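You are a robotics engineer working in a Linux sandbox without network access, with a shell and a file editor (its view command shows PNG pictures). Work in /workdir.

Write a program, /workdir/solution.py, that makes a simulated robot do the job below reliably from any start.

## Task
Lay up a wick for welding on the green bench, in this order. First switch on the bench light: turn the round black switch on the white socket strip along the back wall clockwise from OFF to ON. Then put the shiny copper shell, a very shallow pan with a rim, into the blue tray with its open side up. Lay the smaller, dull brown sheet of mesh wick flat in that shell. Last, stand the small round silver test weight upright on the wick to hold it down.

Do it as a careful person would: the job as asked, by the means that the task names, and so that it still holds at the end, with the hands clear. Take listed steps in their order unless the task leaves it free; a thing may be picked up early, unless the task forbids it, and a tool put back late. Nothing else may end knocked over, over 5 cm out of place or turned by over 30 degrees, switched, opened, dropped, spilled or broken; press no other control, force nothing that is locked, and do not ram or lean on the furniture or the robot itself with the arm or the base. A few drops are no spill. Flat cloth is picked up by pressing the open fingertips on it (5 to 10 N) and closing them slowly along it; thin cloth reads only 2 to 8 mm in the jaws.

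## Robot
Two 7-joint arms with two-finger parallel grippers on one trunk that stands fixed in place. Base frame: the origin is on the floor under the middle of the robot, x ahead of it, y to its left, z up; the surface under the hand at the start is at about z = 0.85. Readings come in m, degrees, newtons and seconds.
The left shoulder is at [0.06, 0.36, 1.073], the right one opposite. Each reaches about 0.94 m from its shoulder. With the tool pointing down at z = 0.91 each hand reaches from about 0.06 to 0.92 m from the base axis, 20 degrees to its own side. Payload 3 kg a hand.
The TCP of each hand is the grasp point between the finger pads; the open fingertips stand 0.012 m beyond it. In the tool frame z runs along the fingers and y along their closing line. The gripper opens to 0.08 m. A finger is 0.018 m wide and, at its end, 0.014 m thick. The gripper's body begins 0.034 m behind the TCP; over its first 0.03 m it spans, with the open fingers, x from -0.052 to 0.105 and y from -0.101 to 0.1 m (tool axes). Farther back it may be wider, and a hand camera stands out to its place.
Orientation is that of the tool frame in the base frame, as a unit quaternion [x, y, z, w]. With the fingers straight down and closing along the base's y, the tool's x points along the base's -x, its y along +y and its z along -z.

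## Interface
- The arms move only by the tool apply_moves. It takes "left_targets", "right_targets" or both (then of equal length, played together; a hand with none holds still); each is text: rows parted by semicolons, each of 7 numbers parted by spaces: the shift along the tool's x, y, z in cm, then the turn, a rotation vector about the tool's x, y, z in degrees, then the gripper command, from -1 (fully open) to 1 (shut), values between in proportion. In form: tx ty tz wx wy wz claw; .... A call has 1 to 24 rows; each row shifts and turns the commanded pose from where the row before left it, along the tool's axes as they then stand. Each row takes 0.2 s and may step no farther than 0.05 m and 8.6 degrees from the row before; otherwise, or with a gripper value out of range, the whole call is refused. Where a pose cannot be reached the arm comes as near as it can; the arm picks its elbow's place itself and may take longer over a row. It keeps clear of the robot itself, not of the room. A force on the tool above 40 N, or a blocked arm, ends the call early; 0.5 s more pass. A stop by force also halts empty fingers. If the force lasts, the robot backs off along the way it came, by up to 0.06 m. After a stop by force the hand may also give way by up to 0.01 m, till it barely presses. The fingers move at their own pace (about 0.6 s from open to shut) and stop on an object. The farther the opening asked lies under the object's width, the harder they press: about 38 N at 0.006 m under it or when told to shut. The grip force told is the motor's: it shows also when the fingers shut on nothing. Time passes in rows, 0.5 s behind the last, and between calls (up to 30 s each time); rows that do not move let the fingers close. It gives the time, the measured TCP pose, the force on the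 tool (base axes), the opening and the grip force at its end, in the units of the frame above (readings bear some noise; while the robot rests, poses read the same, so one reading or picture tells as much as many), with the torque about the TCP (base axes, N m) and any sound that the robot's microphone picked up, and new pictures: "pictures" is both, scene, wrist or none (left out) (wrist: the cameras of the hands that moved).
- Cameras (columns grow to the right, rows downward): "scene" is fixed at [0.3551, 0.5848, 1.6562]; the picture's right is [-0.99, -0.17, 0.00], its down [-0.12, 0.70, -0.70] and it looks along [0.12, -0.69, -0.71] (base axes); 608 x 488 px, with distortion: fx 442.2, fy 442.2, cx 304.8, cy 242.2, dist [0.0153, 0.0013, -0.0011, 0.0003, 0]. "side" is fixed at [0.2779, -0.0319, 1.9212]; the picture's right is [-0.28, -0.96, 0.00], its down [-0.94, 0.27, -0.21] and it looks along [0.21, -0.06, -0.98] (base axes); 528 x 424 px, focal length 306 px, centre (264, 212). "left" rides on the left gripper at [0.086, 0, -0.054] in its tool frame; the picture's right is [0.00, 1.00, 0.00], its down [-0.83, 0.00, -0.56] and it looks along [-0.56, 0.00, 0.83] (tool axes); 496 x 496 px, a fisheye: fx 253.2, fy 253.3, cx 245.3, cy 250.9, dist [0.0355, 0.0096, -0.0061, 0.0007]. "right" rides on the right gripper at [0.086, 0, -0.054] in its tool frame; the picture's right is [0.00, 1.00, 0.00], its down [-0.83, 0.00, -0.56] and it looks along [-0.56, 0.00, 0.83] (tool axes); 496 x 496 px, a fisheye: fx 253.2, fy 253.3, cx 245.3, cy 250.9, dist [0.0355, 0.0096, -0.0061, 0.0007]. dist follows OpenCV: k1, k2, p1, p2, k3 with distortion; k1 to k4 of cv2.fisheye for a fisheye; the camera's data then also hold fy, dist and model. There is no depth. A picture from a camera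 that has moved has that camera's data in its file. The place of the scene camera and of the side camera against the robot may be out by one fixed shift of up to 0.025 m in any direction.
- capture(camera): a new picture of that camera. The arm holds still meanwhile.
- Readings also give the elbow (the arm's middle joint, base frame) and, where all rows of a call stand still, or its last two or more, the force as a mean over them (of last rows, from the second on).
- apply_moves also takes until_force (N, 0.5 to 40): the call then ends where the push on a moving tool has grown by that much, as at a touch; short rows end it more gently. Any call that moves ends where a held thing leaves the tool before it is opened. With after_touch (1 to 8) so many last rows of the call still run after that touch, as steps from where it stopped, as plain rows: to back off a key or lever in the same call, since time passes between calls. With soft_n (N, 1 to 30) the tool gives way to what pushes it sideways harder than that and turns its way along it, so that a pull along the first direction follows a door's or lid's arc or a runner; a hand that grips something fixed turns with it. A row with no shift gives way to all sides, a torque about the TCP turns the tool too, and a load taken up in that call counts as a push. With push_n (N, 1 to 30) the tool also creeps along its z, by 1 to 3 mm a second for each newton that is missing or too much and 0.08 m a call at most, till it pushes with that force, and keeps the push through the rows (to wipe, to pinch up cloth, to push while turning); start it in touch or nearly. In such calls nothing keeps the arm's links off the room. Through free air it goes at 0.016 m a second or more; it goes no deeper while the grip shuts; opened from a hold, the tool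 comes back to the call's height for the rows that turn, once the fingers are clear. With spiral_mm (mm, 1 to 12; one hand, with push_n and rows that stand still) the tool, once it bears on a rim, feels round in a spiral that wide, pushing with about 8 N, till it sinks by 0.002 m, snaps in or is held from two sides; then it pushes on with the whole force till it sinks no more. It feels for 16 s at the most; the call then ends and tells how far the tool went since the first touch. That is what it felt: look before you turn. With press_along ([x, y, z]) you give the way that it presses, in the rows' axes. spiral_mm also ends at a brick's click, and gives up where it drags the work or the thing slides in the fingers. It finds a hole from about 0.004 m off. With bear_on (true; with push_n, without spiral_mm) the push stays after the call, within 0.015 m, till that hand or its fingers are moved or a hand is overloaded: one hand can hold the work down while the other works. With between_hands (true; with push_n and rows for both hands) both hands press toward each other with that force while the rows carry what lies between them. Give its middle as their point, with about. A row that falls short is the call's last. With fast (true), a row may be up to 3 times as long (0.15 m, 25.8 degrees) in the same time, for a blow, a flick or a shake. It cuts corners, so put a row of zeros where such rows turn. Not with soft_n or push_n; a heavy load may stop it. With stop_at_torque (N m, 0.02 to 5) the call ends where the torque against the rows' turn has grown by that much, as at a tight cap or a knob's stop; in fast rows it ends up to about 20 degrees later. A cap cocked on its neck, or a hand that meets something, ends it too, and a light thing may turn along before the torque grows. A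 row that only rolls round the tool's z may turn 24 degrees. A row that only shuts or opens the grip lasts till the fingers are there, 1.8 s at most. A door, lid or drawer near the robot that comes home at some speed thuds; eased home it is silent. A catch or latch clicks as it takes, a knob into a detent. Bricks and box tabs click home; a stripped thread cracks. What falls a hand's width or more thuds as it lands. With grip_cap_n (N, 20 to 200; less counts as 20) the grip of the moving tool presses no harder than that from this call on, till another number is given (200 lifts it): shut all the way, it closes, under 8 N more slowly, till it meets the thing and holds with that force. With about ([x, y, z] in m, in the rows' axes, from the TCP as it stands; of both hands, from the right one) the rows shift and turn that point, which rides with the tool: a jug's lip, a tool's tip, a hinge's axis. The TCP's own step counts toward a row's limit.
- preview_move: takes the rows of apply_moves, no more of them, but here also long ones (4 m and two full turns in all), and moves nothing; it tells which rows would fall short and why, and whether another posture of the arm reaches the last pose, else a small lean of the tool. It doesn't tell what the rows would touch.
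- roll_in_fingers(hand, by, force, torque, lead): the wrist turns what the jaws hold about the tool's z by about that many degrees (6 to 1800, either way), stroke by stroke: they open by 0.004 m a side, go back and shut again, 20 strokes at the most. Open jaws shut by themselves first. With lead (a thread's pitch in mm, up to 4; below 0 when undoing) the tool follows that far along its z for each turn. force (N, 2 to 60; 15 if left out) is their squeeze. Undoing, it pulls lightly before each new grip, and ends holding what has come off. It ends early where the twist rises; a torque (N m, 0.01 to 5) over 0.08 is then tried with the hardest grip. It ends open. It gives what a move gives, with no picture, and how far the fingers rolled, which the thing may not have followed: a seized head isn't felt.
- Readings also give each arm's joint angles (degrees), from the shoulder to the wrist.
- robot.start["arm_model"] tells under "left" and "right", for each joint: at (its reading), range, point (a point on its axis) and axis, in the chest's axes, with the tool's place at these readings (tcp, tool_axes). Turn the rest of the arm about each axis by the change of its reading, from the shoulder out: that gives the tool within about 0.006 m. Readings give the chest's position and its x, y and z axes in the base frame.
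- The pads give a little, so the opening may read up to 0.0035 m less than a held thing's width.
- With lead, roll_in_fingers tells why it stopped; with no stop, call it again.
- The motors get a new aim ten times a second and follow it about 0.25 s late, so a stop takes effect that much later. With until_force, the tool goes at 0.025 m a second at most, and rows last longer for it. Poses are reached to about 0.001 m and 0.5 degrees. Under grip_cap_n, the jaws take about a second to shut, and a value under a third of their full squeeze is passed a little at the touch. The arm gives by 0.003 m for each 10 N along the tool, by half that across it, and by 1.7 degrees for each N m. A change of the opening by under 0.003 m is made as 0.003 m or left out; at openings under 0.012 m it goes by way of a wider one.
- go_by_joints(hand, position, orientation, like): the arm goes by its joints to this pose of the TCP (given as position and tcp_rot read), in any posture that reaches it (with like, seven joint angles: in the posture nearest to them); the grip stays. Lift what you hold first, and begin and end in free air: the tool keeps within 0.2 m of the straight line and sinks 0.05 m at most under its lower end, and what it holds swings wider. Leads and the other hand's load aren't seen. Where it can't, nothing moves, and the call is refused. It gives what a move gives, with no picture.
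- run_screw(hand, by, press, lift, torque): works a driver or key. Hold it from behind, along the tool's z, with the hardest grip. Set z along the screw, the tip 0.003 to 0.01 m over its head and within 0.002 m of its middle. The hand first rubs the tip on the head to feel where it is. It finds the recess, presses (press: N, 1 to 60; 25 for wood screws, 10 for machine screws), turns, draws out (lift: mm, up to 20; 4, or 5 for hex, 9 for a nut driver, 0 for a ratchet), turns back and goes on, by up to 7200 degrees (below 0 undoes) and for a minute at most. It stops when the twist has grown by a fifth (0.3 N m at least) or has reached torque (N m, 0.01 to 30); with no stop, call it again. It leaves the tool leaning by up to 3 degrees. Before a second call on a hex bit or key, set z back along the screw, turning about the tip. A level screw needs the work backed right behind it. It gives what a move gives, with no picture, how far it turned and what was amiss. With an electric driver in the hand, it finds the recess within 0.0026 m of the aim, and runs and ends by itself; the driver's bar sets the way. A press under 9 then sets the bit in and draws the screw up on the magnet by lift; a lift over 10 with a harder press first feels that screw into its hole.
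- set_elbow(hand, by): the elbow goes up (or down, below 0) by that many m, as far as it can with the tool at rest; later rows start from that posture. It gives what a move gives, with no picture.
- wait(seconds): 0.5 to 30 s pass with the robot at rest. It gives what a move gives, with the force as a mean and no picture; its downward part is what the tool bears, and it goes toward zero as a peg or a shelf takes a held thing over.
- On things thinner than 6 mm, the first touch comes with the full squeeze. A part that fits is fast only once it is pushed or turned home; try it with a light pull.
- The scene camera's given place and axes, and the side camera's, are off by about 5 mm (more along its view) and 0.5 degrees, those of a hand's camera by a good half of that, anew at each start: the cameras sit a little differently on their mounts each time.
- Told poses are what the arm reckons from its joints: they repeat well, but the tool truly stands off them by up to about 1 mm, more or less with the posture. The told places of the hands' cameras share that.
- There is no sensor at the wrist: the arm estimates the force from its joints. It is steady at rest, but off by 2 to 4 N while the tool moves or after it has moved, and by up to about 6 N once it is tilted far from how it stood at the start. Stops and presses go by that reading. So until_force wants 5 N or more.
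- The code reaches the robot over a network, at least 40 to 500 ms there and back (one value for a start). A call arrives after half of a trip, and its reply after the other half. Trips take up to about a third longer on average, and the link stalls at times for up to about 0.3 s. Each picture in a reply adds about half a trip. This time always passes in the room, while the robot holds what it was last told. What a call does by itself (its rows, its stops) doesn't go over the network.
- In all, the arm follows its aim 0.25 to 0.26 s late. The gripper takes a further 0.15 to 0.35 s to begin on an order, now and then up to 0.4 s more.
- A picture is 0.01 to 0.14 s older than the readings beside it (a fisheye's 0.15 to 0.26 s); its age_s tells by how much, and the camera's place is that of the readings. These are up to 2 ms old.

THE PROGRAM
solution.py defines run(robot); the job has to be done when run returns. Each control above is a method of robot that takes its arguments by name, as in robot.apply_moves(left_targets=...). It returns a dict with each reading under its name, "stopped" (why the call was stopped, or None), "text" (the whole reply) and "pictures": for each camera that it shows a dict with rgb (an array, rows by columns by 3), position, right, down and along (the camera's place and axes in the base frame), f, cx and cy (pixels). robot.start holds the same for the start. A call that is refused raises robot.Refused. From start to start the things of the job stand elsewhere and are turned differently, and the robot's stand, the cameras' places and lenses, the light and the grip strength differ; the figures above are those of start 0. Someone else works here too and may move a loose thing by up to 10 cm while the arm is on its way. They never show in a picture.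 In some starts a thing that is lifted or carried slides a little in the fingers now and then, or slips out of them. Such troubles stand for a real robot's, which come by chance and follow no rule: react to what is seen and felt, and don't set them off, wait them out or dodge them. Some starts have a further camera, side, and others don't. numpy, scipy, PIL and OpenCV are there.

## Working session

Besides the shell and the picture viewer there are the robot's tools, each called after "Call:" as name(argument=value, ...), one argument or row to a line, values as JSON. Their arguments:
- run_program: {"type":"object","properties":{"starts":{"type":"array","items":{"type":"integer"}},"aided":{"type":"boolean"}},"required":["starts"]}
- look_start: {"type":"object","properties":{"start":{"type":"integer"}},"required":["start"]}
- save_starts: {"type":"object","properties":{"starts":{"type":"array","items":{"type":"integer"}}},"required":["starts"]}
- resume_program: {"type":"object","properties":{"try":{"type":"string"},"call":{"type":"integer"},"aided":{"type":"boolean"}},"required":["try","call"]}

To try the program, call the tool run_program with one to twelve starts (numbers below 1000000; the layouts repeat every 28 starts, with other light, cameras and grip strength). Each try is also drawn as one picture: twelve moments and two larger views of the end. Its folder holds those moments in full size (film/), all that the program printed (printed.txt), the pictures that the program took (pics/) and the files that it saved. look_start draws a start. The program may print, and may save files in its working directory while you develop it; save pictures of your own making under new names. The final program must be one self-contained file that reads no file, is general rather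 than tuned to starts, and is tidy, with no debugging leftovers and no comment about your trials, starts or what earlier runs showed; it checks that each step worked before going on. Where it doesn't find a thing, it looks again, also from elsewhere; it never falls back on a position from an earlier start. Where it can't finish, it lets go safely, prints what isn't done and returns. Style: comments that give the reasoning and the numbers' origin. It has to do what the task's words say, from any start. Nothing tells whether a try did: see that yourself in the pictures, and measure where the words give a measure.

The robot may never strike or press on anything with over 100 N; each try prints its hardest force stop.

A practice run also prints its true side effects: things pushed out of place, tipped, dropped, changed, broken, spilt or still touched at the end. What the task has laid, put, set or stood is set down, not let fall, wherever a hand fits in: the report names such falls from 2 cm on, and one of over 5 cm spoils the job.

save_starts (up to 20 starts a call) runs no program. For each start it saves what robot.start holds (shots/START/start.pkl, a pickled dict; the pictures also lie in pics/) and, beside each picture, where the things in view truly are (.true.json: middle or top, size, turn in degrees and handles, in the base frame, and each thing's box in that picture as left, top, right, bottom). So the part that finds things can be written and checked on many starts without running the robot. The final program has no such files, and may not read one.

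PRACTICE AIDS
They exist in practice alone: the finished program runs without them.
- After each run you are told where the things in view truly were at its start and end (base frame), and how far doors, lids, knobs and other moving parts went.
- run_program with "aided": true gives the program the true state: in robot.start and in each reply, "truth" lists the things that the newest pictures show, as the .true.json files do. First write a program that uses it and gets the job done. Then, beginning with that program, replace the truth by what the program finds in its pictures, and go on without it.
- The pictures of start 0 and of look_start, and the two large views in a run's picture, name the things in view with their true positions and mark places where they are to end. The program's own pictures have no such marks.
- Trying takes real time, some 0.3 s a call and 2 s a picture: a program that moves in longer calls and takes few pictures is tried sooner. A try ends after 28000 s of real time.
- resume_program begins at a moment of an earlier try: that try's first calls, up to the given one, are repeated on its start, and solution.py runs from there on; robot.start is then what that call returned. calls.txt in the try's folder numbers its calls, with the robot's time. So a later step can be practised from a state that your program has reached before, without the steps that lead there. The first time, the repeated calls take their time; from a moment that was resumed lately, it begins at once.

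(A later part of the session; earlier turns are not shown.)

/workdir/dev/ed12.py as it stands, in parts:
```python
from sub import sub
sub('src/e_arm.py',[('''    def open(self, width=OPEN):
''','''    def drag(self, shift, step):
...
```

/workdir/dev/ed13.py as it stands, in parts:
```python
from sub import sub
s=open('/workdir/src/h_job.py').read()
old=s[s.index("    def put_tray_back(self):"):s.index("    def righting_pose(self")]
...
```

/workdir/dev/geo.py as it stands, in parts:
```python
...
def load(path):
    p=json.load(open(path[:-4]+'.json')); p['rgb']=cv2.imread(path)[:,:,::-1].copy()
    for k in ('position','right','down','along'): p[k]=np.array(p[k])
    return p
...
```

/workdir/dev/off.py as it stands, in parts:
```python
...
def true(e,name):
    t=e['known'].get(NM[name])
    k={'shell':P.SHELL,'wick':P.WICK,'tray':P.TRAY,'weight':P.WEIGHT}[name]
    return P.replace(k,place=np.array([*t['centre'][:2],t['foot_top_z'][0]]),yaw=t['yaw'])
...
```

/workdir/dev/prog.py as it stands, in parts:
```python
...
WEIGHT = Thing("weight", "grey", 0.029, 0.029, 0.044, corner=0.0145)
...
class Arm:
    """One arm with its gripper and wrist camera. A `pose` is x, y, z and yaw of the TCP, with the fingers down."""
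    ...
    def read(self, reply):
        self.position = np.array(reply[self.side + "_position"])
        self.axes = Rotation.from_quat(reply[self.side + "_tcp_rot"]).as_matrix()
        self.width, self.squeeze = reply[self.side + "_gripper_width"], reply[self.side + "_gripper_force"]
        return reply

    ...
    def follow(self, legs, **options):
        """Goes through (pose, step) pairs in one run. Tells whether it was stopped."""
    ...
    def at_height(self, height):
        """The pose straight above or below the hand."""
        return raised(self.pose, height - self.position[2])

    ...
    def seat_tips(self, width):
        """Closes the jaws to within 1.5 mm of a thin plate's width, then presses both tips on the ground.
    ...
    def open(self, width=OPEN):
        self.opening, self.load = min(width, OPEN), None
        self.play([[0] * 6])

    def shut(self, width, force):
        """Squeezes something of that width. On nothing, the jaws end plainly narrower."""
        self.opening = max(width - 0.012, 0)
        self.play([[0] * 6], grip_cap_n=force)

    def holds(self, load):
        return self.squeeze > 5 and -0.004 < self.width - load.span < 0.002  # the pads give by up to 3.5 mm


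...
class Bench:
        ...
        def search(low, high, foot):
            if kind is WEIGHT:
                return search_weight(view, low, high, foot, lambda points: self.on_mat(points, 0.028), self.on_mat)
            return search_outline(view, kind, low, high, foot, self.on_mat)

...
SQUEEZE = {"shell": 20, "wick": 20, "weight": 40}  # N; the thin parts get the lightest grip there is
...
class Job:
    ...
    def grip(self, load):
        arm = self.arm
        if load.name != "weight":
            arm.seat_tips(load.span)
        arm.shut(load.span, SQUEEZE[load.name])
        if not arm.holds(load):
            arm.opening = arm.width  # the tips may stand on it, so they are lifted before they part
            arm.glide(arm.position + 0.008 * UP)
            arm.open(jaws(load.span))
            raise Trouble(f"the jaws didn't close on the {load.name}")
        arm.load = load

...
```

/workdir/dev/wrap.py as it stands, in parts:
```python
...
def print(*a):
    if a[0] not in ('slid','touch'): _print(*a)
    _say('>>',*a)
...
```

```bash
cd /workdir; grep -n "def search_weight" -B22 -A12 dev/prog.py | cut -c1-130 | head -70; python3 - <<'E'
import json,glob,re,collections
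f=glob.glob('shots/*/pics/*.true.json')[:40]
for p in f:
    d=json.load(open(p))
    t=[x for x in (d if isinstance(d,list) else d.get('things',[])) if 'weight' in str(x.get('name'))]
    if t: print(t[0]); break
W=collections.Counter(); A=[]
for p in glob.glob('runs/*/trace.txt'):
    L=open(p).read().split('\n')
    for i,l in enumerate(L):
        if l.startswith('>> With the weight: the weight slipped'):
            for k in L[i-2:i-1]:
                m=re.search(r'w(0\.\d+)',k); W[(m.group(1)[:5] if m else None,'left the tool' in k)]+=1
        m=re.search(r'aim \[\s*(\S+)\s+(\S+)\s+(\S+?)\s*\]',l)
        if m and -45<float(m.group(3))<-14: A.append(round(float(m.group(3))))
print(sorted(W.items(),key=str)); print(sorted(collections.Counter(A).items()))
E
cat dev/x_res.py; grep -n "aim" src/z_dbg.py
```

```text
461-def search_upright(view, low, high, foot, allowed, on_mat):
462-    """The likeliest place of the upright weight, with its score of up to 1.
463-
464-    Its sides mirror whatever it stands on. Only the top of its knob and its shoulder look grey.
465-    """
466-    distance, score = np.hypot(*np.mgrid[-22:23, -22:23]), 0  # in mm
467-    for (height, radius), inner, outer, share in zip(WEIGHT_DISCS, (11, 4), ((5.5, 10), (0.5, 4.5)), (0.6, 0.4)):
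468-        grid = plan_grid(np.subtract(low, 0.03), np.add(high, 0.03), 0.001, foot + height)
469-        template = band(distance - 1000 * radius, (0.5, inner), outer)
470-        score += share * cv2.filter2D(steel(view, grid, on_mat), -1, template)
471-    score -= ~allowed(grid)
472-    cell = np.unravel_index(score.argmax(), score.shape)
473-    return replace(WEIGHT, place=np.append(grid[cell][:2], foot)), score[cell]
474-
475-
476-def outside_toppled(offsets, yaw):
477-    """How far points lie outside the toppled weight's outline, in mm; `offsets` are taken from its middle."""
478-    along, across, _ = np.moveaxis(offsets @ turn("z", yaw) + [TOPPLED.length / 2, 0, 0], -1, 0)
479-    return 1000 * np.min([np.max([start - along, along - end, abs(across) - radius], axis=0)
480-                          for start, end, radius in WEIGHT_PARTS], axis=0)
481-
482-
483:def search_weight(view, low, high, foot, allowed, on_mat):
484-    """The likeliest pose of the weight, upright or toppled, with its score of up to 1."""
485-    upright, score = search_upright(view, low, high, foot, allowed, on_mat)  # this answers to a toppled one too
486-    grid = plan_grid(upright.place - 0.065, upright.place + 0.065, 0.001, foot + TOPPLED.height / 2)
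487-    seen, offsets, fits = steel(view, grid, on_mat), plan_grid((-0.034, -0.034), (0.0345, 0.0345), 0.001, 0), []
488-    for yaw in range(0, 360, 6):
489-        fit = cv2.matchTemplate(seen, band(outside_toppled(offsets, yaw), (0.5, 8), (0.5, 6)), cv2.TM_CCORR)
490-        fits.append((fit.max(), yaw, *np.add(np.unravel_index(fit.argmax(), fit.shape), 34)))
491-    fit, yaw, row, column = max(fits)
492-    toppled = replace(TOPPLED, place=np.append(grid[row, column, :2], foot), yaw=float(yaw))
493-    # Seen at a slant, the two discs of the upright weight make much the same shape. So what decides is whether
494-    # there is steel where only the toppled one would have it.
495-    sights = (grid - view.origin) / np.linalg.norm(grid - view.origin, axis=-1, keepdims=True)
{'name': 'test weight', 'centre': [0.266, 0.095, 0.872], 'size': [0.029, 0.029, 0.044], 'yaw': -140.0, 'tilt': 0, 'foot_top_z': [0.85, 0.894], 'box': [268, 309, 281, 323]}
[(('0.013', True), 1), (('0.016', True), 11), (('0.017', False), 1), (('0.017', True), 14), (('0.019', False), 1), (('0.031', True), 1), (('0.039', False), 1)]
[(-20, 170)]

def run(robot):
    pics={}
    for s in('left','right'): pics.update(robot.capture(camera=s)['pictures'])
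    robot.start=dict(robot.start,pictures=pics)
    arms=[Arm(robot,'left'),Arm(robot,'right')]
    for a in arms:
        a.rise(); a.open()
    arms[0].park(); arms[0].picture(); arms[1].hover([0.40,-0.05],0); arms[1].bench_view()
    job=Job(arms,Bench(np.array([_FOOT,-0.07,1.05]))); job.arm=arms[1]
    for k in (TRAY,SHELL,WICK,WEIGHT):
        t=T(_NM[k.name]); job.bench.note(replace(k,place=np.array(t['centre']),yaw=t['yaw']))
    sv=job.survey; n=[0]
    def s(kinds):
        n[0]+=1
        if n[0]>1: sv(kinds)
        else: job.review(WICK)
    job.survey=s
    job.lay_up(); _print('dragged',job.dragged)
22:_log(Job,'aim',lambda s,a,r:f"{(a[0].place*1000).round(1)}")
```

```bash
cd /workdir; grep -n "^WEIGHT_PARTS\|^WEIGHT_DISCS\|^TOPPLED" dev/prog.py; grep -n "def seat_tips" -A12 dev/prog.py; grep -n "\.shut(" dev/prog.py; grep -h -B3 "^>> With the weight: the weight slipped" runs/*/trace.txt | grep -v "^--" | grep -B1 -A2 "w0.0\(17\|19\|39\)[0-9] *$" | sed -E 's/ q\[[^]]*\]//; s/^ +//; s/ +/ /g' | cut -c1-120 | grep -v "left the tool" | head -20; python3 - <<'E'
import glob,re,collections
C=collections.Counter()
for p in glob.glob('/workdir/runs/0[4-7]*/trace.txt'):
    for l in open(p):
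        m=re.search(r'apply . \[\s*\S+\s+\S+\s+(\S+?)\s*\].* w(0\.0(?:2\d|30)\d)',l)
        if m and 0.905<float(m.group(1))<0.915: C[m.group(2)]+=1
print(sorted(C.items()))
# heights at which the weight touched down
H=collections.Counter()
for p in glob.glob('/workdir/runs/0*/trace.txt'):
    L=open(p).read().split('\n')
    for i,l in enumerate(L):
        if re.search(r'aim \[.*-20\.',l):
            m=re.search(r'apply . \[\s*\S+\s+\S+\s+(\S+?)\s*\]',L[i+1])
            if m: H[round(float(m.group(1))*1000)]+=1
print(sorted(H.items()))
E
```

```text
257:TOPPLED = Thing("weight", "grey", 0.044, 0.029, 0.029)  # the weight on its side, heading from foot to knob
264:WEIGHT_PARTS = [(0, 0.030, 0.0145), (0.028, 0.040, 0.004), (0.038, 0.044, 0.0102)]
265:WEIGHT_DISCS = [(0.044, 0.0102), (0.027, 0.0145)]  # height and radius of the knob's top and the body's shoulder
679:    def seat_tips(self, width):
680-        """Closes the jaws to within 1.5 mm of a thin plate's width, then presses both tips on the ground.
681-
682-        A slant of 0.2 degrees would let the higher tip ride over the plate's edge. The arm gives 1.5 mm under 5 N,
683-        which levels the hand. The press comes last, since pads that close a long way under it catch on the mat.
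684-        """
685-        self.opening = width + 0.0015
686-        self.play([[0] * 6], grip_cap_n=20)
687-        self.play([[0, 0, 0.0015, 0, 0, 0]])
688-
689-    def drag(self, shift, step, push):
690-        """Presses the tips on what is under them and takes that along. The push builds up in three still rows."""
691-        self.follow([(self.pose, step)] * 3 + [(self.pose + shift, step)], push_n=push)
758:        arm.shut(0.009, 20)
1253:        arm.shut(load.span, SQUEEZE[load.name])
[('0.0203', 1), ('0.0238', 3), ('0.0240', 1), ('0.0242', 1), ('0.0280', 1), ('0.0293', 16), ('0.0294', 12), ('0.0295', 32), ('0.0296', 33), ('0.0297', 30), ('0.0298', 41), ('0.0299', 4), ('0.0300', 1)]
[(862, 1), (866, 1), (869, 2), (870, 17), (871, 4), (875, 2), (877, 1), (878, 30), (879, 102), (880, 9), (888, 1), (889, 1), (902, 1), (906, 1)]
```

```bash
cd /workdir; python3 - <<'E'
p='src/e_arm.py'; s=open(p).read()
a='''    def shut(self, width, force):
        """Squeezes something of that width. On nothing, the jaws end plainly narrower."""
        self.opening = max(width - 0.012, 0)
'''
b='''    def shut(self, width, force, under=0.012):
        """Squeezes something of that width. On nothing, the jaws end plainly narrower, by `under`."""
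        self.opening = max(width - under, 0)
'''
assert a in s; open(p,'w').write(s.replace(a,b))
p='src/h_job.py'; s=open(p).read()
a='''        if load.name != "weight":
            arm.seat_tips(load.span)
        arm.shut(load.span, SQUEEZE[load.name])
'''
b='''        if load.name == "weight":
            # 6 mm under its width gives the full squeeze. From 8.6 mm on, the jaws could catch a slipping weight
            # by its knob and carry it on unnoticed, low enough to push the tray.
            arm.shut(load.span, SQUEEZE["weight"], under=0.007)
        else:
            arm.seat_tips(load.span)
            arm.shut(load.span, SQUEEZE[load.name])
'''
assert a in s; open(p,'w').write(s.replace(a,b))
E
cat > dev/x_knob.py <<'E'

def run(robot):
    arm = Arm(robot, "left")
    arm.opening = 0.0424
    load = replace(WEIGHT, place=np.array([0, 0, -0.02]))
    arm.shut(0.029, 40, under=0.007)
    print("gripped", arm.width, arm.squeeze, arm.holds(load))
    arm.load = load
    start = arm.at_height(0.91)
    try:
        print(arm.follow([(start, 0.015), (np.array([0.4518, -0.1241, 0.91, arm.yaw]), 0.02)]))
    except Trouble as t:
        print(t)
    print("end", arm.position, arm.width, arm.squeeze)
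    robot.capture(camera="scene")
E
sh dev/build.sh src/z_dbg.py; cp dev/prog.py final_v6.py; cat dev/prog.py dev/x_knob.py > solution.py; grep -n "class Arm" -A32 dev/prog.py | head -50
```

```text
518:class Arm:
519-    """One arm with its gripper and wrist camera. A `pose` is x, y, z and yaw of the TCP, with the fingers down."""
520-
521-    def __init__(self, robot, side):
522-        self.robot, self.side = robot, side
523-        self.sign = 1 if side == "right" else -1  # the left arm's joints count as the mirror image
524-        self.shoulder = np.array(robot.start["chest position"]) + [0.06, -0.36 * self.sign, 0]
525-        self.opening, self.load = OPEN, None  # the opening asked for, and the thing in the jaws
526-        self.mount_error, self.pad_pictures = np.zeros(3), []
527-        self.tints = None
528-        self.read(robot.start)
529-        self.calibrate(robot.start["pictures"][side])
530-
531-    def read(self, reply):
532-        self.position = np.array(reply[self.side + "_position"])
533-        self.axes = Rotation.from_quat(reply[self.side + "_tcp_rot"]).as_matrix()
534-        self.width, self.squeeze = reply[self.side + "_gripper_width"], reply[self.side + "_gripper_force"]
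535-        return reply
536-
537-    def call(self, control, **arguments):
538-        try:
539-            return self.read(control(**arguments))
540-        except self.robot.Refused as refusal:
541-            raise Trouble(f"a move of the {self.side} arm was refused: {refusal}") from None
542-
543-    def calibrate(self, picture):
544-        """The camera sits up to 8 mm off its told place. The first pictures with open jaws tell how.
545-
546-        They are averaged, so that the pads stand out even if one has something black behind it.
547-        """
548-        if self.width > OPEN - 0.0005 and len(self.pad_pictures) < 10:
549-            view = View(picture)
550-            self.pad_pictures.append(view.lightness())
```

Call:
resume_program(
  try="072_start22426",
  call=183,
  aided=true,
)

```text
start 22426: the program crashed; ended at 300 s after 0 calls; force stops 0; side effects: none; picture: runs/073_start22426/film.png
truly, at the start (base frame, m): wick bench light switch middle [0.929, 0.03, 1.05], turned to 0.0 degrees (shut 0.0, open 90.0); clean shell middle [0.33, -0.317, 0.852], turned 74.0 degrees; wick tray top [0.472, -0.136, 0.854], turned -86.0 degrees; mesh wick middle [0.274, -0.016, 0.851], turned -61.0 degrees; test weight middle [0.382, 0.239, 0.872], turned 97.0 degrees; spot welder lever middle [0.673, -0.451, 1.172], turned to -0.0 degrees (shut 0.0, open 75.0); spot welder ram middle [0.635, -0.4, 1.049], slid to -0.0 (shut 0.0, open 0.04); spot welder power switch middle [0.548, -0.17, 0.91], turned to 0.0 degrees (shut 0.0, open 90.0); wick tray middle [0.472, -0.136, 0.864], turned -86.0 degrees; mesh roll middle [0.76, 0.17, 1.6], turned -91.0 degrees; mesh roll middle [0.76, 0.066, 1.6], turned -90.0 degrees
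truly, at the end (base frame, m): wick bench light switch middle [0.929, 0.03, 1.05], turned to 90.0 degrees (shut 0.0, open 90.0); clean shell middle [0.453, -0.123, 0.856], turned -177.0 degrees; wick tray top [0.472, -0.136, 0.854], turned -86.0 degrees; mesh wick middle [0.452, -0.124, 0.858], turned 3.0 degrees; test weight middle [0.383, 0.171, 0.872], turned 103.0 degrees; wick bench shells drawer middle [0.437, 0.074, 0.638], slid to 0.0 (shut 0.0, open 0.384); wick tray middle [0.472, -0.136, 0.864], turned -86.0 degrees; hand brush middle [0.29, -0.761, 0.889], turned 90.0 degrees; spot welder lever middle [0.673, -0.451, 1.172], turned to -0.0 degrees (shut 0.0, open 75.0); spot welder power switch middle [0.548, -0.17, 0.91], turned to 0.0 degrees (shut 0.0, open 90.0); spot welder ram middle [0.635, -0.4, 1.049], slid to -0.0 (shut 0.0, open 0.04); powder spoon middle [0.39, -0.68, 0.857], turned -10.0 degrees; powder cup middle [0.43, -0.77, 0.888], turned 90.0 degrees; wick bench powder drawer middle [0.437, 0.074, 0.44], slid to 0.0 (shut 0.0, open 0.384)
truly, parts that move: wick bench light switch turns from 0 (shut) to 90 (open) degrees: 0 at the start, 0 to 90 on the way, 90 at the end; spot welder lever turns from 0 (shut) to 75 (open) degrees: -0 at the start, -0 to -0 on the way, -0 at the end; spot welder ram slides from 0 (shut) to 40 (open) mm: -0 at the start, -0 to -0 on the way, -0 at the end; spot welder power switch turns from 0 (shut) to 90 (open) degrees: 0 at the start, 0 to 0 on the way, 0 at the end; wick bench shells drawer slides from 0 (shut) to 384 (open) mm: 0 at the start, 0 to 0 on the way, 0 at the end; wick bench powder drawer slides from 0 (shut) to 384 (open) mm: 0 at the start, 0 to 0 on the way, 0 at the end
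Traceback (most recent call last):
  File "solution.py", line 1637, in run
    arm = Arm(robot, "left")
  File "solution.py", line 529, in __init__
    self.calibrate(robot.start["pictures"][side])
                   ~~~~~~~~~~~~~~~~~~~~~~~^^^^^^
KeyError: 'left'
```

```bash
cd /workdir; python3 - <<'E'
p='dev/x_knob.py'; s=open(p).read()
s=s.replace('''    arm = Arm(robot, "left")
''','''    Arm.calibrate = lambda *a: None
    robot.start = dict(robot.start, pictures={"left": None})
    arm = Arm(robot, "left")
''')
open(p,'w').write(s)
E
cat dev/prog.py dev/x_knob.py > solution.py
```

```text
(no output)
```

Call:
resume_program(
  try="072_start22426",
  call=183,
  aided=true,
)

```text
start 22426: the program ran to its end; ended at 306 s after 3 calls; force stops 0; side effects: weight is still touched; picture: runs/074_start22426/film.png
truly, at the start (base frame, m): wick bench light switch middle [0.929, 0.03, 1.05], turned to 0.0 degrees (shut 0.0, open 90.0); clean shell middle [0.33, -0.317, 0.852], turned 74.0 degrees; wick tray top [0.472, -0.136, 0.854], turned -86.0 degrees; mesh wick middle [0.274, -0.016, 0.851], turned -61.0 degrees; test weight middle [0.382, 0.239, 0.872], turned 97.0 degrees; spot welder lever middle [0.673, -0.451, 1.172], turned to -0.0 degrees (shut 0.0, open 75.0); spot welder ram middle [0.635, -0.4, 1.049], slid to -0.0 (shut 0.0, open 0.04); spot welder power switch middle [0.548, -0.17, 0.91], turned to 0.0 degrees (shut 0.0, open 90.0); wick tray middle [0.472, -0.136, 0.864], turned -86.0 degrees; mesh roll middle [0.76, 0.17, 1.6], turned -91.0 degrees; mesh roll middle [0.76, 0.066, 1.6], turned -90.0 degrees
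truly, at the end (base frame, m): wick bench light switch middle [0.929, 0.03, 1.05], turned to 90.0 degrees (shut 0.0, open 90.0); clean shell middle [0.453, -0.123, 0.856], turned -177.0 degrees; wick tray top [0.472, -0.136, 0.854], turned -86.0 degrees; mesh wick middle [0.452, -0.124, 0.858], turned 3.0 degrees; test weight middle [0.451, -0.123, 0.912], turned 104.0 degrees; wick tray middle [0.472, -0.136, 0.864], turned -86.0 degrees; spot welder power switch middle [0.548, -0.17, 0.91], turned to 0.0 degrees (shut 0.0, open 90.0); wick bench shells drawer middle [0.437, 0.074, 0.638], slid to 0.0 (shut 0.0, open 0.384); spot welder ram middle [0.635, -0.4, 1.049], slid to -0.0 (shut 0.0, open 0.04); hand brush middle [0.29, -0.761, 0.889], turned 90.0 degrees; spot welder lever middle [0.673, -0.451, 1.172], turned to -0.0 degrees (shut 0.0, open 75.0); powder spoon middle [0.39, -0.68, 0.857], turned -10.0 degrees; powder cup middle [0.43, -0.77, 0.888], turned 90.0 degrees
truly, parts that move: wick bench light switch turns from 0 (shut) to 90 (open) degrees: 0 at the start, 0 to 90 on the way, 90 at the end; spot welder lever turns from 0 (shut) to 75 (open) degrees: -0 at the start, -0 to -0 on the way, -0 at the end; spot welder ram slides from 0 (shut) to 40 (open) mm: -0 at the start, -0 to -0 on the way, -0 at the end; spot welder power switch turns from 0 (shut) to 90 (open) degrees: 0 at the start, 0 to 0 on the way, 0 at the end; wick bench shells drawer slides from 0 (shut) to 384 (open) mm: 0 at the start, 0 to 0 on the way, 0 at the end; wick bench powder drawer slides from 0 (shut) to 384 (open) mm: 0 at the start, 0 to 0 on the way, 0 at the end
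gripped 0.0293 34.8 True
None
end [ 0.4504 -0.1228  0.9099] 0.0293 34.8
```

```bash
cd /workdir; cp final_v6.py solution.py; python3 -c "import solution"; awk 'length>120' solution.py | wc -l; diff final_v5.py solution.py; grep -n -i "truth\|open(\"\|pickle\|imwrite\|_print\|start [0-9]\|trial\|debug" solution.py | head
```

```text
0
697,699c697,699
<     def shut(self, width, force):
<         """Squeezes something of that width. On nothing, the jaws end plainly narrower."""
<         self.opening = max(width - 0.012, 0)
---
>     def shut(self, width, force, under=0.012):
>         """Squeezes something of that width. On nothing, the jaws end plainly narrower, by `under`."""
>         self.opening = max(width - under, 0)
1251c1251,1255
<         if load.name != "weight":
---
>         if load.name == "weight":
>             # 6 mm under its width gives the full squeeze. From 8.6 mm on, the jaws could catch a slipping weight
>             # by its knob and carry it on unnoticed, low enough to push the tray.
>             arm.shut(load.span, SQUEEZE["weight"], under=0.007)
>         else:
1253c1257
<         arm.shut(load.span, SQUEEZE[load.name])
---
>             arm.shut(load.span, SQUEEZE[load.name])
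391:            trial = posed(change)
392:            across = np.cross(sights, tangents[found] @ trial.axes.T)
393:            gaps = np.sum((trial.place + rim[found] @ trial.axes.T - view.origin) * across, axis=1)
```

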